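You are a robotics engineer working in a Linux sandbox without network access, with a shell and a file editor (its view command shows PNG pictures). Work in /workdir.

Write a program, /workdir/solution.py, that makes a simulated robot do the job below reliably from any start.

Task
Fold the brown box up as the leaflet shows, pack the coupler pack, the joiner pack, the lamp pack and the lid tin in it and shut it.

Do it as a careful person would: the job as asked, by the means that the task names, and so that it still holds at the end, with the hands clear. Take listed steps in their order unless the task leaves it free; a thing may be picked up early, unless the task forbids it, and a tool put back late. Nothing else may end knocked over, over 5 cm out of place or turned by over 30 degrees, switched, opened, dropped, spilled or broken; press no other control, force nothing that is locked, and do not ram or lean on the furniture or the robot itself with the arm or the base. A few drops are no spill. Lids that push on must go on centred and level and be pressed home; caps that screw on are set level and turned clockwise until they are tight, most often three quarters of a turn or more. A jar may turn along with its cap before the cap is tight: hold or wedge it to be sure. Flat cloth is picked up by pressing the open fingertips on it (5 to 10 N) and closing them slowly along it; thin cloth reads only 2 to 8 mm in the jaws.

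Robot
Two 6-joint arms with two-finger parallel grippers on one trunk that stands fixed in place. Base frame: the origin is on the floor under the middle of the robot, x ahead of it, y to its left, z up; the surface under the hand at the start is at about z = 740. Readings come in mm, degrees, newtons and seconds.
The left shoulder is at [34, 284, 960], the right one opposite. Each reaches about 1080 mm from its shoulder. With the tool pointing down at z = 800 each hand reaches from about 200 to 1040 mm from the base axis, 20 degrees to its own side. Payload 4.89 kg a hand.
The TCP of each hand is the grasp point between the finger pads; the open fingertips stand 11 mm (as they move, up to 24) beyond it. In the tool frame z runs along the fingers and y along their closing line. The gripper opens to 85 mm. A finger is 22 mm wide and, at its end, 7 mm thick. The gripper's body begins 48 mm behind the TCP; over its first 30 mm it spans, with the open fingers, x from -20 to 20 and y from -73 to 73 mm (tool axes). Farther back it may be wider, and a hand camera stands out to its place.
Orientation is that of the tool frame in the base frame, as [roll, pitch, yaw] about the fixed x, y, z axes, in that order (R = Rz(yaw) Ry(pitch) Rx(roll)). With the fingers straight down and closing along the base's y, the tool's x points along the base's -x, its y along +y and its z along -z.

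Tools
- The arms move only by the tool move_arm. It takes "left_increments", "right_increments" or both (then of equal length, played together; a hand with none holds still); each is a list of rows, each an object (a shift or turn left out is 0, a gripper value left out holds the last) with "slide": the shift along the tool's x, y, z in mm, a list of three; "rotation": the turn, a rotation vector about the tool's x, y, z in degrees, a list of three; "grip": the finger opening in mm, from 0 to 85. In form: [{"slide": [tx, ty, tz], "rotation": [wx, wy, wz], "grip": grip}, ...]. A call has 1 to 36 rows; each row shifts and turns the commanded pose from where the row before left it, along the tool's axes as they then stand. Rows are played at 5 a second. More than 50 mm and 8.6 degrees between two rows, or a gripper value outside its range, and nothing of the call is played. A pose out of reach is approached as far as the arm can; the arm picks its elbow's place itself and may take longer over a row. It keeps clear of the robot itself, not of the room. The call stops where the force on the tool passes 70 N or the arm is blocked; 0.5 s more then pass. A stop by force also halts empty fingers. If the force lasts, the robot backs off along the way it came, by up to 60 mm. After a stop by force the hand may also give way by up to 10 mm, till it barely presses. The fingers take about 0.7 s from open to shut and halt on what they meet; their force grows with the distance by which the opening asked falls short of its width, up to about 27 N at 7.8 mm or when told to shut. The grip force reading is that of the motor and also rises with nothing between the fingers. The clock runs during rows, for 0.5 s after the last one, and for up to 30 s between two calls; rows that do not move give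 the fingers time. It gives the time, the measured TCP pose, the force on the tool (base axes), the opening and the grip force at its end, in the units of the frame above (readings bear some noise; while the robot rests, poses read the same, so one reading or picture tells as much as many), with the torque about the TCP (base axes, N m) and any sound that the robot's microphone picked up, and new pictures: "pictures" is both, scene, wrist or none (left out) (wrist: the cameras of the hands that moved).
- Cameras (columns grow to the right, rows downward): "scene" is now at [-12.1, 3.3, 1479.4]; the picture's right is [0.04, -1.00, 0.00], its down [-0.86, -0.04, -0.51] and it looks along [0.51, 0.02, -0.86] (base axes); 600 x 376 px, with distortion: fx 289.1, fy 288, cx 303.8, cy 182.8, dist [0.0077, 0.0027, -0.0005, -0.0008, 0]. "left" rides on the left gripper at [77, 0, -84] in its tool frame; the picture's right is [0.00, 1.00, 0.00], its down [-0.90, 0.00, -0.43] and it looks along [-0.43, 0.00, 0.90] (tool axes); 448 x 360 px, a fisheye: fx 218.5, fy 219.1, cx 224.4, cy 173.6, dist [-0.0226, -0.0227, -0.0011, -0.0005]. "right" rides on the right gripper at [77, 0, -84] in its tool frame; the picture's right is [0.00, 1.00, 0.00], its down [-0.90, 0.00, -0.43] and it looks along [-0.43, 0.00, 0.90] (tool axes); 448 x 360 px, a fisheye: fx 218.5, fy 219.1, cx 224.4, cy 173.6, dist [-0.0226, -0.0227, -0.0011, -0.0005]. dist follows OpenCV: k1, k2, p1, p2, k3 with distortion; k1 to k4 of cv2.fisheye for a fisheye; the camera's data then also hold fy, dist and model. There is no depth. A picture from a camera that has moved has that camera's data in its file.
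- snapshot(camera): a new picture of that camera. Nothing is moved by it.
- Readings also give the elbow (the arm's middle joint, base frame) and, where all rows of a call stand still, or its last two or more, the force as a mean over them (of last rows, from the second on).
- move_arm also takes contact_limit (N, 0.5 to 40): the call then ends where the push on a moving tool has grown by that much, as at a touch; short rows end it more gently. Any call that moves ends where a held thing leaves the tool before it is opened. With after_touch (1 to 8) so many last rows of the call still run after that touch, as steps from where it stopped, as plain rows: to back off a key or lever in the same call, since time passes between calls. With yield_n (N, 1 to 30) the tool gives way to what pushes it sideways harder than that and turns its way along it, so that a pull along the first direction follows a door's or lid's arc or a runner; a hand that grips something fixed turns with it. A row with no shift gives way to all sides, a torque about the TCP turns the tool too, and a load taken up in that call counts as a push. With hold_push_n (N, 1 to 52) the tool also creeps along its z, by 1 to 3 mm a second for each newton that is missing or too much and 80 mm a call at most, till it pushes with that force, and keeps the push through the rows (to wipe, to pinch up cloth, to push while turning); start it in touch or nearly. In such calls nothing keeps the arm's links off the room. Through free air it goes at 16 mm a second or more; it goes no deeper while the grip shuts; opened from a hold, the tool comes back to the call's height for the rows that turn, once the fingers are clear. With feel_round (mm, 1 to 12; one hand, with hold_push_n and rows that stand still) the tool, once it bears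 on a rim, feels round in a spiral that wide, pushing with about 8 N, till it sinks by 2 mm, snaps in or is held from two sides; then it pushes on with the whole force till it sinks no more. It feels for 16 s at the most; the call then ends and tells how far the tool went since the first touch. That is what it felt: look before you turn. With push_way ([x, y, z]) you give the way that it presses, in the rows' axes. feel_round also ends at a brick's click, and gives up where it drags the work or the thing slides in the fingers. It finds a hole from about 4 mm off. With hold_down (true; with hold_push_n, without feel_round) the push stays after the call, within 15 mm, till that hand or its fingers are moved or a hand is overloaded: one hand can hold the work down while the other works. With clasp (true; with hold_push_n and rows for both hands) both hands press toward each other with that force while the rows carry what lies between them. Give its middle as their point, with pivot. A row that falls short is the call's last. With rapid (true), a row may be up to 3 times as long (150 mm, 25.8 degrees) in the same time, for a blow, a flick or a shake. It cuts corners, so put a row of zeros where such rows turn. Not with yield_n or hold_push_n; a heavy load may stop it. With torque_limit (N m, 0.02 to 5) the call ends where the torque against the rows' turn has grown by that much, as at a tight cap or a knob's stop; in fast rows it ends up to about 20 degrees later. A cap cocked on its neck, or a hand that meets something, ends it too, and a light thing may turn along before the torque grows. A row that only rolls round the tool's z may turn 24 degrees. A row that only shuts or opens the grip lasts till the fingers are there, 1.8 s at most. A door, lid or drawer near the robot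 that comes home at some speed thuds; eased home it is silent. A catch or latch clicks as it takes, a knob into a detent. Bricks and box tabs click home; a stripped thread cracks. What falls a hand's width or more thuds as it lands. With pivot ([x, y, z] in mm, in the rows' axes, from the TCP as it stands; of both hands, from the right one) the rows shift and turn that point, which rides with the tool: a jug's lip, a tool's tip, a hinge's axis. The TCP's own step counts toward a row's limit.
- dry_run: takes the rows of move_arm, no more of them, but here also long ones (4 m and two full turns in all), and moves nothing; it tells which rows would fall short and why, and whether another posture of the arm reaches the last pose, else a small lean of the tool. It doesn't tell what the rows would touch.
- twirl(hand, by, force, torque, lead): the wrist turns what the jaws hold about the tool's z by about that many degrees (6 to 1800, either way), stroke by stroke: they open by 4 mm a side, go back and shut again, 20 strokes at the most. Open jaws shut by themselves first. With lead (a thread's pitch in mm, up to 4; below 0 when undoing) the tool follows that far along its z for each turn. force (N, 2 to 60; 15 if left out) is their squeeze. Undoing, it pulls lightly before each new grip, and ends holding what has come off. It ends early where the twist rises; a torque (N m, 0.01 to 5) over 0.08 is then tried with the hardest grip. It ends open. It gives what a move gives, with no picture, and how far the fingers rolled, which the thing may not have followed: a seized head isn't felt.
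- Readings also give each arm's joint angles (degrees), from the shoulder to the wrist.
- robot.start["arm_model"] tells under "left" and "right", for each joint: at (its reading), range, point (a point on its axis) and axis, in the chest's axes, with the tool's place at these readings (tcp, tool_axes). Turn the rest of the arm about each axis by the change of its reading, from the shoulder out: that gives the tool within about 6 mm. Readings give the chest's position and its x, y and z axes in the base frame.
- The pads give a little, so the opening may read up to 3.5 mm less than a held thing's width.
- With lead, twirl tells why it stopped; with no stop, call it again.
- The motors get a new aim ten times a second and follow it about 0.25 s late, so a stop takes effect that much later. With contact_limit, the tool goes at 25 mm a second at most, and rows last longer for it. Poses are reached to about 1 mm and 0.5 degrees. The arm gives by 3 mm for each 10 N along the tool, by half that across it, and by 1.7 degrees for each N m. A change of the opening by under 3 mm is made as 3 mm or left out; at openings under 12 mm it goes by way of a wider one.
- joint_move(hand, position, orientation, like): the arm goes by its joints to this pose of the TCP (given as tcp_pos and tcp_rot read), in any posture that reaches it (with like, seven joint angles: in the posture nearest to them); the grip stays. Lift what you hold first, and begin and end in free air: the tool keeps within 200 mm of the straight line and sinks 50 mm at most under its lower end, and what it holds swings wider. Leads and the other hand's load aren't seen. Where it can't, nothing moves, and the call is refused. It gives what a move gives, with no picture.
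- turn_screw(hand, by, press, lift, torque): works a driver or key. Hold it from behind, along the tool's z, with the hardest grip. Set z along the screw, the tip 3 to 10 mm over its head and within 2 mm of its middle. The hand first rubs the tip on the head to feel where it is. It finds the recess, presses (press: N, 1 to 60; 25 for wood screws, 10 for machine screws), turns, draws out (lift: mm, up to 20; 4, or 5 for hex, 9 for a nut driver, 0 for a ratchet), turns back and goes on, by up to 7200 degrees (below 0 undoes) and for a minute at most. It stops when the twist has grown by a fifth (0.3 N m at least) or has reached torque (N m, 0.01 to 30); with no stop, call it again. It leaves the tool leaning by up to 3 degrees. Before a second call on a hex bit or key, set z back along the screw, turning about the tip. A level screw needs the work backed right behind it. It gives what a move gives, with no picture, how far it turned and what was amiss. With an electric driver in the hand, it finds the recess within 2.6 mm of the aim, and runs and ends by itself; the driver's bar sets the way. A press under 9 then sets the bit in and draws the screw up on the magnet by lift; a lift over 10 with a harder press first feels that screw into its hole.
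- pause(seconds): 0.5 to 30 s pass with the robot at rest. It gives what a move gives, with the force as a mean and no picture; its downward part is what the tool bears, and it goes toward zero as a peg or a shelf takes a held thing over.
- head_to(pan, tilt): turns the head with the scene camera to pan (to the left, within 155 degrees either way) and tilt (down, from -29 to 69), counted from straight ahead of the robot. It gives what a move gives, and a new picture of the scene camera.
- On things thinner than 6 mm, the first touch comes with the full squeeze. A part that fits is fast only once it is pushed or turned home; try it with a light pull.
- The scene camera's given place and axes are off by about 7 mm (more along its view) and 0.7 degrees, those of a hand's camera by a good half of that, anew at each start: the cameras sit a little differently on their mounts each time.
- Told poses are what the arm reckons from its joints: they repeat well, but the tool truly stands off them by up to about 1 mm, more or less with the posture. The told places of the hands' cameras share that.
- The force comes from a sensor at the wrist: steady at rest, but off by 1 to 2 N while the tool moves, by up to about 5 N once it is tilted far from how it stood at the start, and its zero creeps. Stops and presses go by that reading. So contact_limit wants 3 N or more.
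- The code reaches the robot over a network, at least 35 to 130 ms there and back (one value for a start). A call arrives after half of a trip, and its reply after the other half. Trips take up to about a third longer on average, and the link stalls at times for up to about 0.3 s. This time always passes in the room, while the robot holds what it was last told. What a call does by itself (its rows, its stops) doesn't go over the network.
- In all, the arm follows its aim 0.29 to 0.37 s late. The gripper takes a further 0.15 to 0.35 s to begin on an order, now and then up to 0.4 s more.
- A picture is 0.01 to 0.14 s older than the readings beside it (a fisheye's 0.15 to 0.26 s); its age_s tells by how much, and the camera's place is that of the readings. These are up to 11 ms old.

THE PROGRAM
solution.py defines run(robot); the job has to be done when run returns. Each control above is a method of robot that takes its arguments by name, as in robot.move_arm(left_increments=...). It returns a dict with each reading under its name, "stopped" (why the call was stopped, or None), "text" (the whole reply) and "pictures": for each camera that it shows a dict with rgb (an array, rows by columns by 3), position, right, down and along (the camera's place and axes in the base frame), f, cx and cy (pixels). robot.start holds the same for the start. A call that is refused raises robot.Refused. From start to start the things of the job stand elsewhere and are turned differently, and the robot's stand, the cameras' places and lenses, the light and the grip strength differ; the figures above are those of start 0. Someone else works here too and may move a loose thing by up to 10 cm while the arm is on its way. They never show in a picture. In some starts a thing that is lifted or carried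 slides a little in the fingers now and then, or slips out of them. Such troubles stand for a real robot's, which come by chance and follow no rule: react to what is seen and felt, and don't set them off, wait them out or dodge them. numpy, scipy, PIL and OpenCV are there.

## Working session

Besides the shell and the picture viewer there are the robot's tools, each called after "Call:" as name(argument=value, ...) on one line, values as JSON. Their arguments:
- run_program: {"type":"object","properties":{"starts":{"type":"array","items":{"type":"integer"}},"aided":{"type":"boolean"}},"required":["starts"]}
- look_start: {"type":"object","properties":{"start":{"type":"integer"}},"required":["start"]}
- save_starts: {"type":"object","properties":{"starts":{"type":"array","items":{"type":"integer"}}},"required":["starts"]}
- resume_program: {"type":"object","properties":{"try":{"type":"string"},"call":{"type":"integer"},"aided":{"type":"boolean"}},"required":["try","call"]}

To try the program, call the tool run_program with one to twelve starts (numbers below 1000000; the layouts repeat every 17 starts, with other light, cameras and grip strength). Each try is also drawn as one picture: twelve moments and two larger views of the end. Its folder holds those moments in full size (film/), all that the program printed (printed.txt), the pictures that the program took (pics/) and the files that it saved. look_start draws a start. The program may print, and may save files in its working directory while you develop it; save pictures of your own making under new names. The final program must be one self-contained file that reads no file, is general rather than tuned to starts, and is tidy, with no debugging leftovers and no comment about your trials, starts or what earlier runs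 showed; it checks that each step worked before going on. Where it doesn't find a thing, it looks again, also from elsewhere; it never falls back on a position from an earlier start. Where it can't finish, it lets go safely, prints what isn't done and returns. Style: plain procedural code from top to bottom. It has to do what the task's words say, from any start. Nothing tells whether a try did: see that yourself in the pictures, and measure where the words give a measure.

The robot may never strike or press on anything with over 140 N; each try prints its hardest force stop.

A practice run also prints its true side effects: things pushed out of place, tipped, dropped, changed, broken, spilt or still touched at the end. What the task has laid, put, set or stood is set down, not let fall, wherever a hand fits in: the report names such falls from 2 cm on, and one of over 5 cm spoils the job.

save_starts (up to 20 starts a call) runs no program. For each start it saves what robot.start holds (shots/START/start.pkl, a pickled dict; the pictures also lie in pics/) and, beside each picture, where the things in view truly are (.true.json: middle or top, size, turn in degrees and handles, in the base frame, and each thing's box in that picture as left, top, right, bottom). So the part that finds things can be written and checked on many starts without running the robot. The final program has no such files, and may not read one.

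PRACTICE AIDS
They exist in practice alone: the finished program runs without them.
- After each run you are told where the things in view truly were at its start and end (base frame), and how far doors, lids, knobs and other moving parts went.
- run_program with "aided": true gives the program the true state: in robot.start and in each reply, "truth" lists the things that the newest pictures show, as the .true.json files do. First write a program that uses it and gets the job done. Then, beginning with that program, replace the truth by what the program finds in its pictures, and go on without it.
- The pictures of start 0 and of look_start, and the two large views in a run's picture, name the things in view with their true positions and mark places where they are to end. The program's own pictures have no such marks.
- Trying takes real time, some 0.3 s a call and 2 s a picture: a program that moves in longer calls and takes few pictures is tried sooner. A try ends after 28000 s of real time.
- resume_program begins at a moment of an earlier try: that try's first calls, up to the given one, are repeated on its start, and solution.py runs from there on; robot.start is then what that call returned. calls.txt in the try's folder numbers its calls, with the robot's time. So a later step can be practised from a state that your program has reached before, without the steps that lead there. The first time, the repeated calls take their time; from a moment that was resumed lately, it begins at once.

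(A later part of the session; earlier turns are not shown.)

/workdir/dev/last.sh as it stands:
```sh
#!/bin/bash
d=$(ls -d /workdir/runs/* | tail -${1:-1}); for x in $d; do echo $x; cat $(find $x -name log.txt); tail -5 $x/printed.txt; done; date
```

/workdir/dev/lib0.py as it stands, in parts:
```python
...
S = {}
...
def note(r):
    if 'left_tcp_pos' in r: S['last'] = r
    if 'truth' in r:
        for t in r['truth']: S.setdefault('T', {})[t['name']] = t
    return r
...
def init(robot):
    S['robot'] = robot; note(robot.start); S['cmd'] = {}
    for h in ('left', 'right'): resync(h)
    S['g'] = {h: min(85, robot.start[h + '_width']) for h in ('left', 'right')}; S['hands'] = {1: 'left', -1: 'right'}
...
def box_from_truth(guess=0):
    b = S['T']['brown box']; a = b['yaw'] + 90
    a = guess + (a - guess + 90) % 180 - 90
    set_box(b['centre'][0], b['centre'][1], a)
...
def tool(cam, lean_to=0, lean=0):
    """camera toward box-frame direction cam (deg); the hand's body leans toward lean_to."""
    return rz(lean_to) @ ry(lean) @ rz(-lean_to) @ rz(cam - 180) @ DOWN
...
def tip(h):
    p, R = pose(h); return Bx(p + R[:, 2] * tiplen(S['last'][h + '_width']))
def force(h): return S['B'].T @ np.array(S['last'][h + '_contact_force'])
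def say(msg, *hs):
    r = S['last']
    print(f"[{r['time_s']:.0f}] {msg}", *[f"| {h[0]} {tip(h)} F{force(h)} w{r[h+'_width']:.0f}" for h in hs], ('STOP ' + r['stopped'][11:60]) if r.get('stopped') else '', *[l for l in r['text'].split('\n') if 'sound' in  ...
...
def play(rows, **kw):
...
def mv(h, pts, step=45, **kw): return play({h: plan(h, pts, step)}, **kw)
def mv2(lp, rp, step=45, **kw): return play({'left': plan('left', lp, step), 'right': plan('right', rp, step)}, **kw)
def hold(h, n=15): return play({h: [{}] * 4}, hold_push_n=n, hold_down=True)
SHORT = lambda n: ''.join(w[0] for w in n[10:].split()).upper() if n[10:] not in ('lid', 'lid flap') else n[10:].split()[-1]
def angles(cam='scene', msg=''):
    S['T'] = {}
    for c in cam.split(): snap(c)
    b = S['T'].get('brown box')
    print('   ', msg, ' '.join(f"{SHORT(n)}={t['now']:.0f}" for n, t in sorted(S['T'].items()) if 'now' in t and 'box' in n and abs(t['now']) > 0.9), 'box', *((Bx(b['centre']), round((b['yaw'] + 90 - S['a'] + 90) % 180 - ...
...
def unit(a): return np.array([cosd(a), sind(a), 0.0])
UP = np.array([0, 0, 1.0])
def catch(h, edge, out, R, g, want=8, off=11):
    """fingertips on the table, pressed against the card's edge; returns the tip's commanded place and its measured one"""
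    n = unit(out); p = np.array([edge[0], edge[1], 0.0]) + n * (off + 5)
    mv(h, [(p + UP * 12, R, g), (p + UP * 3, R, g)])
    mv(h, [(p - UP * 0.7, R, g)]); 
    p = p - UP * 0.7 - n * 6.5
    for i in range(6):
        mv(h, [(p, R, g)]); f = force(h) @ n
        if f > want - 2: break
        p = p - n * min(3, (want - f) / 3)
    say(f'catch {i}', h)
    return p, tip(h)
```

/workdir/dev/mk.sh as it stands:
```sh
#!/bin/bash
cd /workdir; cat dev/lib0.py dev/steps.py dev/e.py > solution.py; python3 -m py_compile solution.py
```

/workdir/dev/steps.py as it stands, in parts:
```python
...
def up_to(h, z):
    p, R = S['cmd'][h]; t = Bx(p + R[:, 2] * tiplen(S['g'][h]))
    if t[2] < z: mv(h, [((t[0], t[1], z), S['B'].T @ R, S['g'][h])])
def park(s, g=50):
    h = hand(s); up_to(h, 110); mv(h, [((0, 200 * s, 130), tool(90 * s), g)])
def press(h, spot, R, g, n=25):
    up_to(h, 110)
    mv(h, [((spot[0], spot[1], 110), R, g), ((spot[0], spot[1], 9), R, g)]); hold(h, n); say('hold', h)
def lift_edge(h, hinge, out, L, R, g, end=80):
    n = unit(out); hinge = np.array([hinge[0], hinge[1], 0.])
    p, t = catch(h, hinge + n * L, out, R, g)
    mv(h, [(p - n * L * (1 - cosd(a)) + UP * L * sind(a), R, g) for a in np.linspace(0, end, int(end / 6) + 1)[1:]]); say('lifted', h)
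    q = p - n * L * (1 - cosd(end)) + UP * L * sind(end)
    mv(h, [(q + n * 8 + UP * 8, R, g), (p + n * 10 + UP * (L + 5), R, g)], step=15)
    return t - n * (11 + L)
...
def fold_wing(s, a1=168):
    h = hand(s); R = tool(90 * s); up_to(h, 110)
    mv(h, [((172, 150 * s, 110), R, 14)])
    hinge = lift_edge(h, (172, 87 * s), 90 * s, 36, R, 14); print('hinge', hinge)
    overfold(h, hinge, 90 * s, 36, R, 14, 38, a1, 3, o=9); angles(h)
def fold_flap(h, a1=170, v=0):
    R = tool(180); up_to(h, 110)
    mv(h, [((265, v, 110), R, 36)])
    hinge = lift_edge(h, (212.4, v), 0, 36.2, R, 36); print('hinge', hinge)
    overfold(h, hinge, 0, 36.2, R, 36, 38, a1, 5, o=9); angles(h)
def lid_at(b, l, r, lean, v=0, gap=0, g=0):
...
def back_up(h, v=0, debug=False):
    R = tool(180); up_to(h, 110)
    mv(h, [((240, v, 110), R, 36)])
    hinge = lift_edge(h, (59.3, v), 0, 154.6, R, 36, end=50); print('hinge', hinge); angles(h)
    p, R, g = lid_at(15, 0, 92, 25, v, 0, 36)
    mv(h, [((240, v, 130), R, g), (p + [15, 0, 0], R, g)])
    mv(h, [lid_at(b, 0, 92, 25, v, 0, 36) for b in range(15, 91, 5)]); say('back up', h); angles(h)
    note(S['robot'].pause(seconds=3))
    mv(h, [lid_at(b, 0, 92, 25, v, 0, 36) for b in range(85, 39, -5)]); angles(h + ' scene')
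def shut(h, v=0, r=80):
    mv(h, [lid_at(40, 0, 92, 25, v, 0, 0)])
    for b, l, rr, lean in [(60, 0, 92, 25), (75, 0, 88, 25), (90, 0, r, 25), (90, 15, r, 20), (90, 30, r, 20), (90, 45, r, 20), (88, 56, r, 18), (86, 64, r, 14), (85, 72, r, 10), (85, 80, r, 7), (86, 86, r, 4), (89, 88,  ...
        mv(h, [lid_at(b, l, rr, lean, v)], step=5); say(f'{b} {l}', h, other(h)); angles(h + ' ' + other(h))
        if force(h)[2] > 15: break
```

Call:
resume_program(try="022_start0", call=166, aided=true)

```text
start 0: the program ran to its end; ended at 414 s after 126 calls; force stops 0; side effects: none; picture: runs/027_start0/film.png
truly, at the start (base frame, mm): brown box middle [433.0, -70.0, 741.0], turned -86.0 degrees; coupler pack middle [382.0, 185.0, 749.0], turned -80.0 degrees; brown box inside top [435.0, -70.0, 743.0], turned -86.0 degrees; joiner pack middle [504.0, 131.0, 749.0], turned 135.0 degrees; lamp pack middle [571.0, -254.0, 749.0], turned -46.0 degrees; lid tin middle [400.0, -284.0, 749.0], turned 128.0 degrees; folded red t-shirt middle [390.0, -487.0, 771.0], turned 1.0 degrees; brown box left back ear middle [506.0, 49.0, 741.0], turned to 0.0 degrees (shut 90.0, open 0.0); folded red t-shirt middle [397.0, -477.0, 750.0], turned -1.0 degrees; brown box left lid wing middle [587.0, 44.0, 741.0], turned to 0.0 degrees (shut 90.0, open 0.0); brown box left side middle [426.0, 44.0, 741.0], turned to 0.0 degrees (shut 90.0, open 0.0); brown box right back ear middle [522.0, -178.0, 741.0], turned to 0.0 degrees (shut 90.0, open 0.0); brown box right side middle [441.0, -184.0, 741.0], turned to 0.0 degrees (shut 90.0, open 0.0); brown box right lid wing middle [601.0, -162.0, 741.0], turned to 0.0 degrees (shut 90.0, open 0.0); brown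 box left front ear middle [341.0, 38.0, 741.0], turned to -0.0 degrees (shut 90.0, open 0.0); brown box right front ear middle [357.0, -189.0, 741.0], turned to -0.0 degrees (shut 90.0, open 0.0)
truly, at the end (base frame, mm): brown box middle [416.0, -71.0, 741.0], turned -87.0 degrees; coupler pack middle [382.0, 185.0, 749.0], turned -80.0 degrees; brown box inside top [418.0, -71.0, 743.0], turned -87.0 degrees; joiner pack middle [504.0, 131.0, 749.0], turned 135.0 degrees; lamp pack middle [571.0, -254.0, 749.0], turned -46.0 degrees; lid tin middle [400.0, -284.0, 749.0], turned 128.0 degrees; brown box right side middle [421.0, -163.0, 764.0], turned to 88.7 degrees (shut 90.0, open 0.0); brown box left side middle [412.0, 20.0, 764.0], turned to 88.7 degrees (shut 90.0, open 0.0); brown box right back ear middle [478.0, -135.0, 765.0], turned to 84.6 degrees (shut 90.0, open 0.0); brown box left back ear middle [468.0, -2.0, 765.0], turned to 90.9 degrees (shut 90.0, open 0.0); brown box wall top middle [360.0, -74.0, 787.0], turned to 78.1 degrees (shut 90.0, open 0.0); brown box right lid wing middle [581.0, -149.0, 758.0], turned to 94.0 degrees (shut 90.0, open 0.0); brown box inner wall middle [364.0, -74.0, 766.0], turned to 100.8 degrees (shut 90.0, open 0.0); brown box left lid wing middle [573.0, 22.0, 758.0], turned to 94.5 degrees (shut 90.0, open 0.0); brown box front wall middle [357.0, -74.0, 764.0], turned to 89.5 degrees (shut 90.0, open 0.0); folded red t-shirt middle [390.0, -487.0, 771.0], turned 1.0 degrees
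truly, parts that move: brown box left back ear turns from 90 (shut) to 0 (open) degrees: 0 at the start, 0 to 91.4 on the way, 90.9 at the end; brown box left lid wing turns from 90 (shut) to 0 (open) degrees: 0 at the start, 0 to 165.9 on the way, 94.5 at the end; brown box left side turns from 90 (shut) to 0 (open) degrees: 0 at the start, 0 to 88.8 on the way, 88.7 at the end; brown box right back ear turns from 90 (shut) to 0 (open) degrees: 0 at the start, 0 to 84.7 on the way, 84.6 at the end; brown box right side turns from 90 (shut) to 0 (open) degrees: 0 at the start, 0 to 88.8 on the way, 88.7 at the end; brown box right lid wing turns from 90 (shut) to 0 (open) degrees: 0 at the start, 0 to 164.4 on the way, 94 at the end; brown box left front ear turns from 90 (shut) to 0 (open) degrees: -0 at the start, -0 to 89.6 on the way, 89.6 at the end; brown box right front ear turns from 90 (shut) to 0 (open) degrees: -0 at the start, -0 to 90.8 on the way, 90.8 at the end
```

```bash
cd /workdir && dev/last.sh | sed -e 's/FW=9. IW=10.//; s/[LR][BF]E=[0-9]* //g; s/WT=78//'
```

```text
/workdir/runs/027_start0
[246] hold | r [160.8 -28.7   5.3] F[-4.4 -5.4 21.9] w21 
[250] catch 0 | l [172.  135.5   0.2] F[-0.5  8.1  4.1] w14 
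[254] lifted | l [172.3 103.4  38. ] F[-0.2  3.5  8.4] w14 
hinge [172.   88.5   0.2]
[260] overfolded | l [172.   73.3   9.9] F[2.6 1.4 3.3] w14 
     IW=100 LLW=95 LS=89 RS=89 box [ 1.  -0.1  2. ] 0.0 0
[276] hold | l [160.8  29.    5.1] F[-1.3  8.4 22. ] w21 
[282] catch 1 | r [ 171.6 -134.5    0.6] F[-0.4 -8.3  2.7] w14 
[285] lifted | r [ 171.5 -102.6   36.3] F[ 0.8 -3.3  2.1] w14 
hinge [171.6 -87.5   0.6]
[291] overfolded | r [171.2 -72.7  10.7] F[-0.2 -0.6  3.6] w14 
     IW=100 LLW=95 LS=89 RLW=94 RS=89 box [ 1.  -0.1  2. ] 0.0 0
[309] hold | l [143.4   9.    6.2] F[-7.6  1.6 20.4] w20 
[316] catch 0 | r [263.3 -20.2   0.7] F[13.9  0.6  3.4] w36 
[320] lifted | r [229.8 -20.9  36.2] F[3.3 0.5 2.4] w36 
hinge [216.1 -20.2   0.7]
[325] overfolded | r [210.3 -20.1  23.7] F[13.2  1.   5.8] w36 
     LLW=95 LS=89 flap=75 RLW=94 RS=89 box [ 2.9 -1.2  2. ] 0.0 0
     IW=100 LLW=95 LS=89 flap=75 RLW=94 RS=89 box [ 2.9 -1.2  2. ] 0.0 0
[342] hold | l [7.  9.6 6.3] F[-6.7  1.7 22. ] w21 
[349] catch 0 | r [232.6 -16.4   2.1] F[21.5 -0.8  2.5] w36 
[351] lifted | r [168.8 -15.1 117.6] F[0.  0.2 0. ] w35 
hinge [ 67.  -16.4   2.1]
      LLW=95 LS=89 RS=89  box [-25.    0.7   1. ] -1.0 0
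[359] back up | r [ 71.2 -14.4 133.5] F[1.5 0.7 0.5] w35 
      LLW=95 LS=89 RS=89  box [-25.    0.7   1. ] -1.0 0
      LS=89 flap=40 RS=89  box [-25.    0.7   1. ] -1.0 0
[370] corner | l [-59.   24.9  46.5] F[-6.   4.  20.4] w0 
[374] 60 0 | r [139.9 -14.4 113.8] F[0.4 0.4 0. ] w0 | l [-58.7  24.6  46.5] F[-5.1  3.9 20. ] w0 
      LS=89 flap=40 RLW=94 RS=89  box [ 1.  -0.1  1. ] 0.0 0
[376] 75 0 | r [105.2 -14.3 124.4] F[1.4 0.9 0.7] w0 | l [-58.7  24.6  46.5] F[-6.8  1.7 20.1] w0 
      LS=89 RLW=94 RS=89  box [ 1.  -0.1  1. ] 0.0 0
[379] 90 0 | r [ 70.5 -14.6 121. ] F[0.9 0.9 0.2] w0 | l [-58.3  24.6  46.5] F[-5.9  1.4 19.9] w0 
      LS=89 RLW=94 RS=89  box [ 1.  -0.1  1. ] 0.0 0
[380] 90 15 | r [ 50.1 -14.6 120.2] F[0.3 0.4 0.2] w0 | l [-58.2  24.6  46.5] F[-5.8  1.4 20.2] w0 
      LS=89 RLW=94 RS=89  box [ 2.  -0.1  1. ] 0.0 0
[382] 90 30 | r [ 31.  -14.8 113. ] F[0.9 0.6 0.5] w0 | l [-58.1  24.5  46.4] F[-4.   1.5 19.4] w0 
      LS=89 RLW=94 RS=89  box [ 2.  -0.1  1. ] 0.0 0
[384] 90 45 | r [ 14.1 -14.7 100.4] F[0.6 0.8 0.6] w0 | l [-58.1  24.5  46.4] F[-3.9  1.5 19.5] w0 
      LS=89 RLW=94 RS=89  box [ 2.  -0.1  1. ] 0.0 0
[385] 88 56 | r [  6.8 -14.3  91.2] F[0.2 1.2 0.3] w0 | l [-58.   24.5  46.4] F[-3.4  1.5 20.5] w0 
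      LS=89 RLW=94 RS=89  box [ 2.  -0.1  1. ] 0.0 0
[387] 86 64 | r [  4.7 -14.8  85.4] F[-0.1  0.3  0.5] w0 | l [-58.   24.5  46.4] F[-3.3  1.8 19.7] w0 
      LS=89 RLW=94 RS=89  box [ 2.  -0.1  1. ] 0.0 0
[388] 85 72 | r [  1.  -15.1  77.3] F[0.5 0.6 0.9] w0 | l [-57.9  24.4  46.4] F[-3.6  1.  19.2] w0 
      LS=89 RLW=94 RS=89  box [ 2.  -0.1  1. ] 0.0 0
[389] 85 80 | r [ -2.9 -14.9  67. ] F[0.3 0.4 0.4] w0 | l [-57.9  24.5  46.4] F[-3.   1.4 19.1] w0 
      LS=89 RLW=94 RS=89  box [ 2.  -0.1  1. ] 0.0 0
[390] 86 86 | r [ -5.2 -14.6  58.4] F[ 0.1 -0.1  0.8] w0 | l [-57.8  24.4  46.4] F[-3.8  1.4 20. ] w0 
      LS=89 RLW=94 RS=89  box [ 2.  -0.1  1. ] 0.0 0
[392] 89 88 | r [ -8.8 -15.2  53. ] F[ 1.4 -0.9  1.5] w0 | l [-57.9  24.4  46.4] F[-1.9  1.6 18. ] w0 
      LS=89 RLW=94 RS=89  box [ 2.  -0.1  1. ] 0.0 0
[393] 90 90 | r [ -9.6 -15.6  49.1] F[ 2.5 -3.4  4.1] w0 | l [-58.   24.5  46.3] F[-4.5  3.7 19.4] w0 
      LS=89 RLW=94 RS=89  box [ 2.  -0.1  1. ] 0.0 0
[394] 90 92 | r [ -9.8 -15.   46.9] F[ 2.1 -3.9  4.8] w0 | l [-58.   24.5  46.3] F[-4.4  3.8 18.5] w0 
      LS=89 RLW=94 RS=89  box [ 2.  -0.1  1. ] 0.0 0
[395] 90 94 | r [-10. -15.  44.] F[ 2.2 -4.8  5.4] w0 | l [-58.   24.5  46.2] F[-4.8  3.8 18.4] w0 
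      LS=89 RLW=94 RS=89  box [ 2.  -0.1  1. ] 0.0 0
      LS=89 RLW=94 RS=89  box [ 3.  -0.2  1. ] 0.0 0
      LLW=94 LS=89 RLW=94 RS=89  box [ 3.  -0.2  1. ] 0.0 0
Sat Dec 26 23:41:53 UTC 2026
```

```bash
cd /workdir && python3 - <<'EOF'
s=open('dev/lib0.py').read()
s=s.replace("def hold(h, n=15): return play({h: [{}] * 4}, hold_push_n=n, hold_down=True)","def hold(h, n=15): return play({h: [{}] * 4}, hold_push_n=n, hold_down=True, push_way=(-S['cmd'][h][1][2]).tolist())")
open('dev/lib0.py','w').write(s)
EOF
cat > dev/e.py <<'EOF'
def run(robot):
    init(robot); box_from_truth(0)
    park(1); park(-1)
    press('left', (140, 10), tool(180, 180, 20), 20); fold_flap('right', v=-20); park(-1); park(1); angles(); box_from_truth()
    press('right', (150, -30), tool(-90, -90, 15), 20); fold_wing(1); park(1); park(-1)
    press('left', (150, 30), tool(90, 90, 15), 20); fold_wing(-1); park(-1); angles(); box_from_truth()
    press('left', (5, 10), tool(180, 180, 20), 20); back_up('right', -15, True)
    R = tool(180, 180, 25); up_to('left', 90); box_from_truth()
    mv('left', [((-63, 25, 90), R, 0), ((-63, 25, 52), R, 0)]); hold('left', 20); say('corner', 'left')
    shut('right', -15)
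    up_to('right', 140); angles('right scene')
    note(robot.pause(seconds=10)); park(-1); park(1); angles('right scene')
EOF
dev/mk.sh
```

```text
(no output)
```

Call:
resume_program(try="022_start0", call=166, aided=true)

```text
start 0: the program ran to its end; ended at 420 s after 117 calls; force stops 0; side effects: none; picture: runs/028_start0/film.png
truly, at the start (base frame, mm): brown box middle [433.0, -70.0, 741.0], turned -86.0 degrees; coupler pack middle [382.0, 185.0, 749.0], turned -80.0 degrees; brown box inside top [435.0, -70.0, 743.0], turned -86.0 degrees; joiner pack middle [504.0, 131.0, 749.0], turned 135.0 degrees; lamp pack middle [571.0, -254.0, 749.0], turned -46.0 degrees; lid tin middle [400.0, -284.0, 749.0], turned 128.0 degrees; folded red t-shirt middle [390.0, -487.0, 771.0], turned 1.0 degrees; brown box left back ear middle [506.0, 49.0, 741.0], turned to 0.0 degrees (shut 90.0, open 0.0); folded red t-shirt middle [397.0, -477.0, 750.0], turned -1.0 degrees; brown box left lid wing middle [587.0, 44.0, 741.0], turned to 0.0 degrees (shut 90.0, open 0.0); brown box left side middle [426.0, 44.0, 741.0], turned to 0.0 degrees (shut 90.0, open 0.0); brown box right back ear middle [522.0, -178.0, 741.0], turned to 0.0 degrees (shut 90.0, open 0.0); brown box right side middle [441.0, -184.0, 741.0], turned to 0.0 degrees (shut 90.0, open 0.0); brown box right lid wing middle [601.0, -162.0, 741.0], turned to 0.0 degrees (shut 90.0, open 0.0); brown box left front ear middle [341.0, 38.0, 741.0], turned to -0.0 degrees (shut 90.0, open 0.0); brown box right front ear middle [357.0, -189.0, 741.0], turned to -0.0 degrees (shut 90.0, open 0.0)
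truly, at the end (base frame, mm): brown box middle [433.0, -72.0, 741.0], turned -88.0 degrees; coupler pack middle [382.0, 185.0, 749.0], turned -80.0 degrees; brown box inside top [434.0, -72.0, 743.0], turned -88.0 degrees; joiner pack middle [504.0, 131.0, 749.0], turned 135.0 degrees; lamp pack middle [571.0, -254.0, 749.0], turned -46.0 degrees; lid tin middle [400.0, -284.0, 749.0], turned 128.0 degrees; brown box right lid wing middle [517.0, -154.0, 834.0], turned to 94.8 degrees (shut 90.0, open 0.0); brown box left lid wing middle [509.0, 17.0, 834.0], turned to 93.8 degrees (shut 90.0, open 0.0); brown box right side middle [437.0, -164.0, 764.0], turned to 88.7 degrees (shut 90.0, open 0.0); brown box left side middle [429.0, 20.0, 764.0], turned to 88.7 degrees (shut 90.0, open 0.0); brown box right back ear middle [491.0, -136.0, 765.0], turned to 89.6 degrees (shut 90.0, open 0.0); brown box left back ear middle [485.0, -3.0, 765.0], turned to 91.2 degrees (shut 90.0, open 0.0); brown box lid flap middle [519.0, -68.0, 889.0], turned to 76.2 degrees (shut 90.0, open 0.0); brown box lid middle [529.0, -68.0, 829.0], turned to 32.9 degrees (shut 90.0, open 0.0); brown box wall top middle [377.0, -75.0, 787.0], turned to 78.0 degrees (shut 90.0, open 0.0); brown box inner wall middle [380.0, -74.0, 766.0], turned to 100.8 degrees (shut 90.0, open 0.0)
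truly, parts that move: brown box left back ear turns from 90 (shut) to 0 (open) degrees: 0 at the start, 0 to 91.4 on the way, 91.2 at the end; brown box left lid wing turns from 90 (shut) to 0 (open) degrees: 0 at the start, 0 to 164.2 on the way, 93.8 at the end; brown box left side turns from 90 (shut) to 0 (open) degrees: 0 at the start, 0 to 88.8 on the way, 88.7 at the end; brown box right back ear turns from 90 (shut) to 0 (open) degrees: 0 at the start, 0 to 90.1 on the way, 89.6 at the end; brown box right side turns from 90 (shut) to 0 (open) degrees: 0 at the start, 0 to 88.8 on the way, 88.7 at the end; brown box right lid wing turns from 90 (shut) to 0 (open) degrees: 0 at the start, 0 to 165.8 on the way, 94.8 at the end; brown box left front ear turns from 90 (shut) to 0 (open) degrees: -0 at the start, -0 to 90.4 on the way, 90.4 at the end; brown box right front ear turns from 90 (shut) to 0 (open) degrees: -0 at the start, -0 to 90.4 on the way, 90.4 at the end
```

```bash
cd /workdir && dev/last.sh | sed -e 's/FW=9. IW=10.//; s/[LR][BF]E=[0-9]* //g; s/WT=78//; s/[LR]S=89 //g; s/| l .*//'
```

```text
/workdir/runs/028_start0
[248] hold 
[256] catch 0 | r [260.7 -20.4   0.5] F[7.8 0.6 0.7] w36 
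[259] lifted | r [229.6 -21.   38.3] F[ 4.1 -0.2  6.4] w37 
hinge [213.5 -20.4   0.5]
[264] overfolded | r [206.6 -20.9  24.1] F[12.2  1.1  8.1] w36 
     flap=76 box [0. 0. 2.] 0.0 0
      WT=79 box [0. 0. 2.] 0.0 0
[287] hold | r [151.  -29.2   5.5] F[-3.   0.1 23.2] w21 
[292] catch 0 
[295] lifted 
hinge [171.5  88.3   0.3]
[301] overfolded 
     IW=100 LLW=94 flap=76 box [0. 0. 2.] 0.0 0
[317] hold 
[323] catch 0 | r [ 172.2 -134.7    0.6] F[-1.1 -9.1  5.8] w14 
[326] lifted | r [ 172.5 -103.3   35.5] F[ 0.1 -2.9  2.7] w14 
hinge [172.2 -87.7   0.6]
[332] overfolded | r [171.9 -72.8   9.9] F[ 0.7 -1.7  4. ] w14 
     IW=100 LLW=94 flap=76 RLW=95 box [ 1.  -0.1  2. ] 0.0 0
     IW=100 LLW=94 flap=76 RLW=95 box [ 1.  -0.1  2. ] 0.0 0
[348] hold 
[360] catch 5 | r [216.  -14.7   0.6] F[8.1 0.3 0.5] w35 
[362] lifted | r [159.4 -15.  118.6] F[2.3 0.1 0.6] w35 
hinge [ 50.4 -14.7   0.6]
     BW=9   box [-8.1 -0.4  1. ] 0.0 0
[370] back up | r [ 70.6 -14.9 133.6] F[2.  1.1 0.1] w35 
     BW=79  lid=11 flap=76 RLW=95  box [-8.1 -0.4  1. ] 0.0 0
     BW=39  lid=2 flap=76  box [-7.1 -0.5  1. ] 0.0 0
[380] corner 
[385] 60 0 | r [141.1 -15.2 114.4] F[0.3 0.9 0. ] w0 
     BW=57  LLW=94 lid=4 flap=76 RLW=95  box [0. 0. 2.] 0.0 0
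[387] 75 0 | r [105.7 -14.7 124.6] F[1.1 0.5 0.6] w0 
     BW=70  LLW=94 lid=5 flap=76 RLW=95  box [0. 0. 2.] 0.0 0
[390] 90 0 | r [ 70.2 -14.7 121.7] F[1.5 0.4 0.8] w0 
     BW=85  LLW=94 lid=7 flap=76 RLW=95  box [-0.1 -1.   2. ] 0.0 0
[392] 90 15 | r [ 50.  -15.5 120.5] F[2.  1.  1.4] w0 
     BW=91  LLW=94 lid=13 flap=76 RLW=95  box [-0.1 -1.   2. ] 0.0 1
[394] 90 30 | r [ 30.3 -15.3 112.7] F[2.4 0.  1.6] w0 
     BW=91 FW=90 LLW=94 lid=28 flap=76 RLW=95  box [-0.1 -1.   2. ] 0.0 1
[396] 90 45 | r [ 13.5 -15.1 100.2] F[ 2.3 -0.3  1.4] w0 
     BW=91  LLW=94 lid=44 flap=76 RLW=95  box [-0.1 -1.   3. ] 0.0 1
[397] 88 56 | r [  6.9 -14.9  91.1] F[ 2.  -0.   1.8] w0 
     BW=91  LLW=94 lid=53 flap=76 RLW=95  box [-0.1 -1.   2. ] 0.0 0
[398] 86 64 | r [  3.5 -15.8  84.6] F[0.6 0.9 2.4] w0 
     BW=91 FW=90 LLW=94 lid=59 flap=76 RLW=95  box [-0.1 -1.   1. ] 0.0 0
[400] 85 72 | r [  1.9 -15.6  80.7] F[ 4.4 -0.8 11. ] w0 
     BW=90 FW=90 LLW=94 lid=62 flap=73 RLW=95  box [-0.1 -1.   1. ] 0.0 0
[401] 85 80 | r [  3.  -15.7  76.1] F[14.6 -2.8 21. ] w0 
     BW=86 FW=90 LLW=94 lid=71 flap=59 RLW=95  box [-0.1 -1.   1. ] 0.0 0
      LLW=94 lid=47 flap=69 RLW=95  box [ 2.9 -2.2  1. ] -1.0 0
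     IW=101 LLW=94 lid=33 flap=76 RLW=95  box [ 3.9 -2.3  1. ] -2.0 0
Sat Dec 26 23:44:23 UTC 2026
```

```bash
cd /workdir && cat > dev/e.py <<'EOF'
def run(robot):
    init(robot); box_from_truth(0)
    park(1); park(-1)
    press('left', (150, 35), tool(90, 90, 15), 20); fold_flap('right', 178, v=-45); park(-1)
    fold_wing(-1); park(-1); park(1)
    press('right', (150, -35), tool(-90, -90, 15), 20); fold_wing(1); park(1); park(-1); angles(); box_from_truth()
    R = tool(180, 180, 25)
    mv('left', [((-63, 25, 110), R, 0), ((-63, 25, 52), R, 0)]); hold('left', 20); say('corner', 'left')
    back_up('right', -25, True); box_from_truth()
    shut('right', -25)
    up_to('right', 140); angles('right scene')
    note(robot.pause(seconds=10)); park(-1); park(1); angles('right scene')
EOF
sed -i 's/R, 36, end=50)/R, 36, end=62)/; s/38, a1, 5, o=9/38, a1, 10, o=9/' dev/steps.py
dev/mk.sh
```

```text
(no output)
```

Call:
resume_program(try="022_start0", call=166, aided=true)

```text
start 0: the program ran to its end; ended at 417 s after 123 calls; force stops 0; side effects: none; picture: runs/029_start0/film.png
truly, at the start (base frame, mm): brown box middle [433.0, -70.0, 741.0], turned -86.0 degrees; coupler pack middle [382.0, 185.0, 749.0], turned -80.0 degrees; brown box inside top [435.0, -70.0, 743.0], turned -86.0 degrees; joiner pack middle [504.0, 131.0, 749.0], turned 135.0 degrees; lamp pack middle [571.0, -254.0, 749.0], turned -46.0 degrees; lid tin middle [400.0, -284.0, 749.0], turned 128.0 degrees; folded red t-shirt middle [390.0, -487.0, 771.0], turned 1.0 degrees; brown box left back ear middle [506.0, 49.0, 741.0], turned to 0.0 degrees (shut 90.0, open 0.0); folded red t-shirt middle [397.0, -477.0, 750.0], turned -1.0 degrees; brown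 box left lid wing middle [587.0, 44.0, 741.0], turned to 0.0 degrees (shut 90.0, open 0.0); brown box left side middle [426.0, 44.0, 741.0], turned to 0.0 degrees (shut 90.0, open 0.0); brown box right back ear middle [522.0, -178.0, 741.0], turned to 0.0 degrees (shut 90.0, open 0.0); brown box right side middle [441.0, -184.0, 741.0], turned to 0.0 degrees (shut 90.0, open 0.0); brown box right lid wing middle [601.0, -162.0, 741.0], turned to 0.0 degrees (shut 90.0, open 0.0); brown box left front ear middle [341.0, 38.0, 741.0], turned to -0.0 degrees (shut 90.0, open 0.0); brown box right front ear middle [357.0, -189.0, 741.0], turned to -0.0 degrees (shut 90.0, open 0.0)
truly, at the end (base frame, mm): brown box middle [436.0, -69.0, 742.0], turned -87.0 degrees; coupler pack middle [382.0, 185.0, 749.0], turned -80.0 degrees; brown box inside top [438.0, -68.0, 743.0], turned -87.0 degrees; joiner pack middle [504.0, 131.0, 749.0], turned 135.0 degrees; lamp pack middle [571.0, -254.0, 749.0], turned -46.0 degrees; lid tin middle [400.0, -284.0, 749.0], turned 128.0 degrees; brown box right side middle [442.0, -160.0, 764.0], turned to 88.6 degrees (shut 90.0, open 0.0); brown box left side middle [431.0, 23.0, 764.0], turned to 88.6 degrees (shut 90.0, open 0.0); brown box left back ear middle [487.0, 1.0, 765.0], turned to 91.3 degrees (shut 90.0, open 0.0); brown box right back ear middle [498.0, -132.0, 765.0], turned to 84.7 degrees (shut 90.0, open 0.0); brown box wall top middle [380.0, -72.0, 787.0], turned to 78.3 degrees (shut 90.0, open 0.0); brown box left lid wing middle [592.0, 26.0, 758.0], turned to 94.1 degrees (shut 90.0, open 0.0); brown box right lid wing middle [602.0, -145.0, 758.0], turned to 94.8 degrees (shut 90.0, open 0.0); brown box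 inner wall middle [384.0, -72.0, 766.0], turned to 100.6 degrees (shut 90.0, open 0.0); brown box front wall middle [377.0, -72.0, 764.0], turned to 89.5 degrees (shut 90.0, open 0.0); folded red t-shirt middle [390.0, -487.0, 771.0], turned 1.0 degrees
truly, parts that move: brown box left back ear turns from 90 (shut) to 0 (open) degrees: 0 at the start, 0 to 91.4 on the way, 91.3 at the end; brown box left lid wing turns from 90 (shut) to 0 (open) degrees: 0 at the start, 0 to 164.7 on the way, 94.1 at the end; brown box left side turns from 90 (shut) to 0 (open) degrees: 0 at the start, 0 to 88.8 on the way, 88.6 at the end; brown box right back ear turns from 90 (shut) to 0 (open) degrees: 0 at the start, 0 to 84.7 on the way, 84.7 at the end; brown box right side turns from 90 (shut) to 0 (open) degrees: 0 at the start, 0 to 88.8 on the way, 88.6 at the end; brown box right lid wing turns from 90 (shut) to 0 (open) degrees: 0 at the start, 0 to 166 on the way, 94.8 at the end; brown box left front ear turns from 90 (shut) to 0 (open) degrees: -0 at the start, -0 to 90.2 on the way, 90.1 at the end; brown box right front ear turns from 90 (shut) to 0 (open) degrees: -0 at the start, -0 to 90.2 on the way, 89.9 at the end
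```

```bash
cd /workdir && dev/last.sh | sed -e 's/FW=9. IW=10.//; s/[LR][BF]E=[0-9]* //g; s/WT=78//; s/[LR]S=89 //g; s/\(w0\) | l .*w0/\1/'
```

```text
/workdir/runs/029_start0
[247] hold | l [151.   35.    5.1] F[-3.9  2.8 24.4] w22 
[255] catch 1 | r [260.5 -45.5   0.5] F[ 8.1 -0.1  0.7] w36 
[258] lifted | r [228.  -45.2  35.3] F[0.2 0.3 0.5] w36 
hinge [213.3 -45.5   0.5]
[265] overfolded | r [197.2 -45.5   4.2] F[-0.2  0.4  0.2] w36 
     box [0.1 1.  2. ] 0.0 0
[287] catch 0 | r [ 173.3 -134.9    0.5] F[-1.3 -7.3  5.2] w14 
[291] lifted | r [ 173.4 -104.6   37.9] F[ 1.5 -3.4  7.1] w14 
hinge [173.3 -87.9   0.5]
[297] overfolded | r [173.9 -73.1  10.2] F[ 0.2 -0.1  3.4] w14 
     IW=100 RLW=95 box [0.1 1.  2. ] 0.0 0
[312] hold | r [150.4 -35.1   5.3] F[-5.6  0.1 23.2] w22 
[318] catch 0 | l [171.2 135.2   0.2] F[-0.6  7.   4.1] w15 
[321] lifted | l [171.3 103.9  35.1] F[0.9 3.6 1. ] w14 
hinge [171.2  88.2   0.2]
[327] overfolded | l [170.9  72.6  10.1] F[-0.6  0.   3.3] w14 
     IW=100 LLW=94 RLW=95 box [0.1 1.  2. ] 0.0 0
      LLW=94 RLW=95  box [0.1 1.  2. ] 0.0 0
[346] corner | l [-62.8  24.6  44.9] F[-0.6  1.7 20.3] w0 
[356] catch 2 | r [223.4 -25.1   3.2] F[ 6.4 -0.   6.7] w36 
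[358] lifted | r [138.  -24.6 135.8] F[ 0.2  0.4 -0.1] w36 
hinge [ 57.8 -25.1   3.2]
       box [0. 0. 1.] -1.0 0
[366] back up | r [ 70.4 -24.3 134.2] F[0.6 0.6 0.4] w36 
      RLW=95  box [ 1.  -0.1  1. ] -1.0 0
      LLW=94 RLW=95  box [ 1.  -0.1  1. ] -1.0 0
[377] 60 0 | r [141.1 -24.8 113.7] F[0.9 0.6 0.1] w0 
      RLW=95  box [0. 0. 1.] 0.0 0
[380] 75 0 | r [105.1 -24.4 125.3] F[0.5 0.5 0.2] w0 
      RLW=95  box [0. 0. 1.] 0.0 0
[382] 90 0 | r [ 71.2 -24.8 122.1] F[1.  0.8 0.4] w0 
      RLW=95  box [0. 0. 1.] 0.0 0
[384] 90 15 | r [ 50.5 -24.1 120.5] F[0.8 0.6 0.2] w0 
      RLW=95  box [0. 0. 1.] 0.0 0
[386] 90 30 | r [ 30.7 -25.  113. ] F[0.4 0.8 0.5] w0 
      RLW=95  box [0. 0. 1.] 0.0 0
[387] 90 45 | r [ 14.  -24.6 100.4] F[0.6 0.8 0.8] w0 
      RLW=95  box [0. 0. 1.] 0.0 0
[389] 88 56 | r [  7.5 -25.6  91.1] F[0.1 0.6 0.7] w0 
      RLW=95  box [0. 0. 1.] 0.0 0
[390] 86 64 | r [  4.4 -24.5  85.3] F[0.6 0.6 0.8] w0 
      RLW=95  box [0. 0. 1.] 0.0 0
[391] 85 72 | r [  0.9 -25.1  76.9] F[0.2 0.3 1.1] w0 
      RLW=95  box [0. 0. 1.] 0.0 0
[392] 85 80 | r [ -2.3 -25.   66.9] F[0.9 0.6 0.6] w0 
      RLW=95  box [0. 0. 1.] 0.0 0
[394] 86 86 | r [ -6.1 -25.2  58.2] F[0.1 0.3 0.8] w0 
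      RLW=95  box [0. 0. 1.] 0.0 0
[395] 89 88 | r [ -8.5 -24.9  52.2] F[-0.2  0.9  0.7] w0 
      RLW=95  box [0. 0. 1.] 0.0 0
[396] 90 90 | r [ -9.7 -24.7  48.4] F[0.  0.2 0.8] w0 
      RLW=95  box [0. 0. 1.] 0.0 0
[397] 90 92 | r [ -9.9 -24.8  45.6] F[-0.2 -0.1  0.6] w0 
      RLW=95  box [-0.1 -1.   1. ] 0.0 0
[398] 90 94 | r [ -9.3 -25.4  41.8] F[ 0.5 -0.1  0.2] w0 
      RLW=95  box [-0.1 -1.   1. ] 0.0 0
      RLW=95  box [-0.1 -1.   1. ] 0.0 0
      LLW=94 RLW=95  box [-0.1 -1.   2. ] 0.0 0
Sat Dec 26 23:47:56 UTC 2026
```

```bash
cd /workdir && python3 - <<'EOF'
s=open('dev/lib0.py').read()
s=s[:s.index('def catch(')]
s+='''def catch(h, edge, out, R, g, want=11, off=11):
    """fingertips on the table, pressed against the card's edge; returns the tip's commanded place and its measured one"""
    n = unit(out); p = np.array([edge[0], edge[1], 0.0]) + n * (off + 6)
    mv(h, [(p + UP * 12, R, g), (p + UP * 4, R, g)]); f0 = force(h)
    p = p - UP * 0.5
    for j in range(5):
        mv(h, [(p, R, g)]); f = (force(h) - f0)[2]
        if f > 1.5: break
        p = p - UP * 0.8
    p = p - n * 7
    for i in range(8):
        mv(h, [(p, R, g)]); f = (force(h) - f0) @ n
        if f > want - 1.5: break
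        p = p - n * min(3, (want - f) / 3)
    say(f'catch {j} {i}', h)
    return p, tip(h)
'''
open('dev/lib0.py','w').write(s)
s=open('dev/steps.py').read()
s=s.replace("def lift_edge(h, hinge, out, L, R, g, end=80):","def lift_edge(h, hinge, out, L, R, g, end=80, want=11):").replace("catch(h, hinge + n * L, out, R, g)","catch(h, hinge + n * L, out, R, g, want)")
s=s.replace("0, 36.2, R, 36); print","0, 36.2, R, 36, want=14); print").replace("R, 36, end=62)","R, 36, end=62, want=7)")
open('dev/steps.py','w').write(s)
EOF
cat > dev/e.py <<'EOF'
def run(robot):
    init(robot); box_from_truth(0)
    park(1); park(-1)
    press('left', (115, 10), tool(180, 180, 25), 20, 32); fold_flap('right', 178, v=-10); park(-1); park(1)
    press('left', (150, 35), tool(90, 90, 15), 20, 30)
    fold_wing(-1); park(-1); park(1)
    press('right', (150, -35), tool(-90, -90, 15), 20, 30); fold_wing(1); park(1); park(-1); angles(); box_from_truth()
    R = tool(180, 180, 25)
    mv('left', [((-63, 15, 110), R, 0), ((-63, 15, 52), R, 0)]); hold('left', 20); say('corner', 'left')
    back_up('right', -15, True); box_from_truth()
    shut('right', -15)
    up_to('right', 140); angles('right scene')
    note(robot.pause(seconds=10)); park(-1); park(1); angles('right scene')
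EOF
dev/mk.sh
```

```text
(no output)
```

Call:
resume_program(try="022_start0", call=166, aided=true)

```text
start 0: the program ran to its end; ended at 430 s after 123 calls; force stops 0; side effects: none; picture: runs/030_start0/film.png
truly, at the start (base frame, mm): brown box middle [433.0, -70.0, 741.0], turned -86.0 degrees; coupler pack middle [382.0, 185.0, 749.0], turned -80.0 degrees; brown box inside top [435.0, -70.0, 743.0], turned -86.0 degrees; joiner pack middle [504.0, 131.0, 749.0], turned 135.0 degrees; lamp pack middle [571.0, -254.0, 749.0], turned -46.0 degrees; lid tin middle [400.0, -284.0, 749.0], turned 128.0 degrees; folded red t-shirt middle [390.0, -487.0, 771.0], turned 1.0 degrees; brown box left back ear middle [506.0, 49.0, 741.0], turned to 0.0 degrees (shut 90.0, open 0.0); folded red t-shirt middle [397.0, -477.0, 750.0], turned -1.0 degrees; brown box left lid wing middle [587.0, 44.0, 741.0], turned to 0.0 degrees (shut 90.0, open 0.0); brown box left side middle [426.0, 44.0, 741.0], turned to 0.0 degrees (shut 90.0, open 0.0); brown box right back ear middle [522.0, -178.0, 741.0], turned to 0.0 degrees (shut 90.0, open 0.0); brown box right side middle [441.0, -184.0, 741.0], turned to 0.0 degrees (shut 90.0, open 0.0); brown box right lid wing middle [601.0, -162.0, 741.0], turned to 0.0 degrees (shut 90.0, open 0.0); brown box left front ear middle [341.0, 38.0, 741.0], turned to -0.0 degrees (shut 90.0, open 0.0); brown box right front ear middle [357.0, -189.0, 741.0], turned to -0.0 degrees (shut 90.0, open 0.0)
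truly, at the end (base frame, mm): brown box middle [436.0, -71.0, 741.0], turned -86.0 degrees; coupler pack middle [382.0, 185.0, 749.0], turned -80.0 degrees; brown box inside top [437.0, -70.0, 743.0], turned -86.0 degrees; joiner pack middle [504.0, 131.0, 749.0], turned 135.0 degrees; lamp pack middle [571.0, -254.0, 749.0], turned -46.0 degrees; lid tin middle [400.0, -284.0, 749.0], turned 128.0 degrees; brown box right lid wing middle [520.0, -151.0, 834.0], turned to 94.4 degrees (shut 90.0, open 0.0); brown box left lid wing middle [508.0, 20.0, 834.0], turned to 94.1 degrees (shut 90.0, open 0.0); brown box right side middle [442.0, -162.0, 764.0], turned to 88.7 degrees (shut 90.0, open 0.0); brown box left side middle [430.0, 21.0, 764.0], turned to 88.7 degrees (shut 90.0, open 0.0); brown box right back ear middle [496.0, -133.0, 764.0], turned to 89.7 degrees (shut 90.0, open 0.0); brown box left back ear middle [486.0, -1.0, 764.0], turned to 91.3 degrees (shut 90.0, open 0.0); brown box lid flap middle [518.0, -65.0, 882.0], turned to 97.8 degrees (shut 90.0, open 0.0); brown box lid middle [530.0, -64.0, 829.0], turned to 34.9 degrees (shut 90.0, open 0.0); brown box wall top middle [380.0, -74.0, 787.0], turned to 79.1 degrees (shut 90.0, open 0.0); brown box inner wall middle [384.0, -74.0, 766.0], turned to 99.8 degrees (shut 90.0, open 0.0)
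truly, parts that move: brown box left back ear turns from 90 (shut) to 0 (open) degrees: 0 at the start, 0 to 91.4 on the way, 91.3 at the end; brown box left lid wing turns from 90 (shut) to 0 (open) degrees: 0 at the start, 0 to 164.9 on the way, 94.1 at the end; brown box left side turns from 90 (shut) to 0 (open) degrees: 0 at the start, 0 to 88.8 on the way, 88.7 at the end; brown box right back ear turns from 90 (shut) to 0 (open) degrees: 0 at the start, 0 to 90.1 on the way, 89.7 at the end; brown box right side turns from 90 (shut) to 0 (open) degrees: 0 at the start, 0 to 88.8 on the way, 88.7 at the end; brown box right lid wing turns from 90 (shut) to 0 (open) degrees: 0 at the start, 0 to 165.2 on the way, 94.4 at the end; brown box left front ear turns from 90 (shut) to 0 (open) degrees: -0 at the start, -0 to 90.8 on the way, 90.3 at the end; brown box right front ear turns from 90 (shut) to 0 (open) degrees: -0 at the start, -0 to 90.8 on the way, 90 at the end
```

```bash
cd /workdir && dev/last.sh | sed -e 's/FW=9. IW=10.//; s/[LR][BF]E=[0-9]* //g; s/WT=78//; s/[LR]S=89 //g; s/\(w0\) | l .*w0/\1/'
```

```text
/workdir/runs/030_start0
[248] hold | l [116.    9.5   6.9] F[-3.6  3.2 29.7] w22 
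[260] catch 1 3 | r [260.4 -10.7   0.6] F[15.   1.4  1.4] w36 
[264] lifted | r [226.9 -10.6  38.1] F[ 3.9 -1.   7.6] w36 
hinge [213.2 -10.7   0.6]
[270] overfolded | r [198.9 -10.9  10.8] F[ 6.7  1.2 14.7] w36 
     flap=98 box [-1.   0.1  2. ] 0.0 0
[297] hold | l [150.3  35.    5.1] F[-5.   2.6 29.1] w21 
[306] catch 2 2 | r [ 172.1 -135.5    0.4] F[ -0.8 -11.4   4.8] w14 
[309] lifted | r [ 171.9 -102.6   34.4] F[-0.5 -3.2  2.1] w14 
hinge [172.1 -88.5   0.4]
[316] overfolded | r [172.3 -73.   10.2] F[ 0.5 -1.1  3.3] w14 
     IW=100 flap=98 RLW=94 box [0. 0. 2.] 0.0 0
[331] hold | r [150.9 -34.9   5.2] F[-4.5 -0.1 27.2] w22 
[338] catch 1 1 | l [172.2 134.1   0.3] F[0.9 9.7 6.4] w14 
[341] lifted | l [171.5 102.7  34.4] F[1.4 2.5 1.5] w14 
hinge [172.2  87.1   0.3]
[348] overfolded | l [172.3  71.8  10.3] F[1.1 0.5 3.1] w14 
     IW=100 LLW=94 flap=98 RLW=94 box [0. 0. 2.] 0.0 0
      LLW=94 RLW=94  box [0. 0. 2.] 0.0 0
[365] corner | l [-61.5  15.1  46. ] F[-0.9  4.6 18.9] w0 
[373] catch 0 1 | r [224.6 -14.9   0.5] F[6.1 0.3 1.5] w37 
[376] lifted | r [140.8 -14.6 136.2] F[ 1.4 -0.1  1.1] w36 
hinge [ 59.  -14.9   0.5]
      flap=97  box [-0.1 -1.   1. ] 0.0 0
[384] back up | r [ 70.4 -14.9 133.3] F[ 1.7  0.2 -0.1] w36 
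     BW=79  LLW=94 lid=14 flap=97 RLW=94  box [-0.1 -1.   3. ] 0.0 1
      LLW=94 lid=6 flap=97 RLW=94  box [-0.1 -1.   1. ] 0.0 0
[394] 60 0 | r [139.9 -15.1 114.2] F[0.9 0.9 0.5] w0 
     BW=55  LLW=94 lid=7 flap=97 RLW=94  box [0. 0. 2.] 0.0 0
[397] 75 0 | r [105.1 -15.2 125.1] F[ 1.5  0.2 -0.1] w0 
     BW=69  LLW=94 lid=9 flap=97 RLW=94  box [0. 0. 2.] 0.0 1
[399] 90 0 | r [ 70.7 -15.2 122.2] F[ 1.7 -0.   1.3] w0 
     BW=83  LLW=94 lid=11 flap=97 RLW=94  box [0. 0. 2.] 0.0 0
[401] 90 15 | r [ 49.7 -15.5 120.9] F[2.2 0.2 0.2] w0 
     BW=91  LLW=94 lid=14 flap=97 RLW=94  box [0. 0. 2.] 0.0 1
[403] 90 30 | r [ 30.4 -15.1 113. ] F[ 2.3 -0.2  1.8] w0 
     BW=91  LLW=94 lid=29 flap=97 RLW=94  box [ 1.  -0.1  2. ] 0.0 1
[404] 90 45 | r [ 14.1 -15.5 100.9] F[ 2.5 -0.1  1.5] w0 
     BW=91  LLW=94 lid=44 flap=97 RLW=94  box [ 1.  -0.1  2. ] 0.0 1
[406] 88 56 | r [  7.2 -15.   91.3] F[ 1.9 -0.3  2.1] w0 
     BW=91  LLW=94 lid=53 flap=97 RLW=94  box [ 1.  -0.1  2. ] 0.0 0
[407] 86 64 | r [  4.5 -15.1  86.1] F[0.2 0.7 2.6] w0 
     BW=91  LLW=94 lid=58 flap=97 RLW=94  box [ 1.  -0.1  1. ] 0.0 0
[408] 85 72 | r [  0.8 -15.3  77.9] F[ 1.6 -0.1  2.1] w0 
     BW=91  LLW=94 lid=65 flap=97 RLW=94  box [ 1.  -0.1  2. ] 0.0 0
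[410] 85 80 | r [ -1.6 -15.3  72.3] F[ 4.1 -0.9 13. ] w0 
     BW=91  LLW=94 lid=70 flap=97 RLW=94  box [ 1.  -0.1  1. ] 0.0 0
[411] 86 86 | r [ -1.6 -15.3  72.4] F[ 5.7 -4.3 34.5] w0 
     BW=91  LLW=94 lid=70 flap=97 RLW=94 WT=81 box [ 1.  -0.1  1. ] 0.0 0
      LLW=94 lid=35 flap=98 RLW=94 WT=79 box [ 1.  -0.1  1. ] 0.0 0
     IW=100 LLW=94 lid=35 flap=98 RLW=94 WT=79 box [ 0.9 -1.1  1. ] 0.0 0
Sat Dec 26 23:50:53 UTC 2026
```

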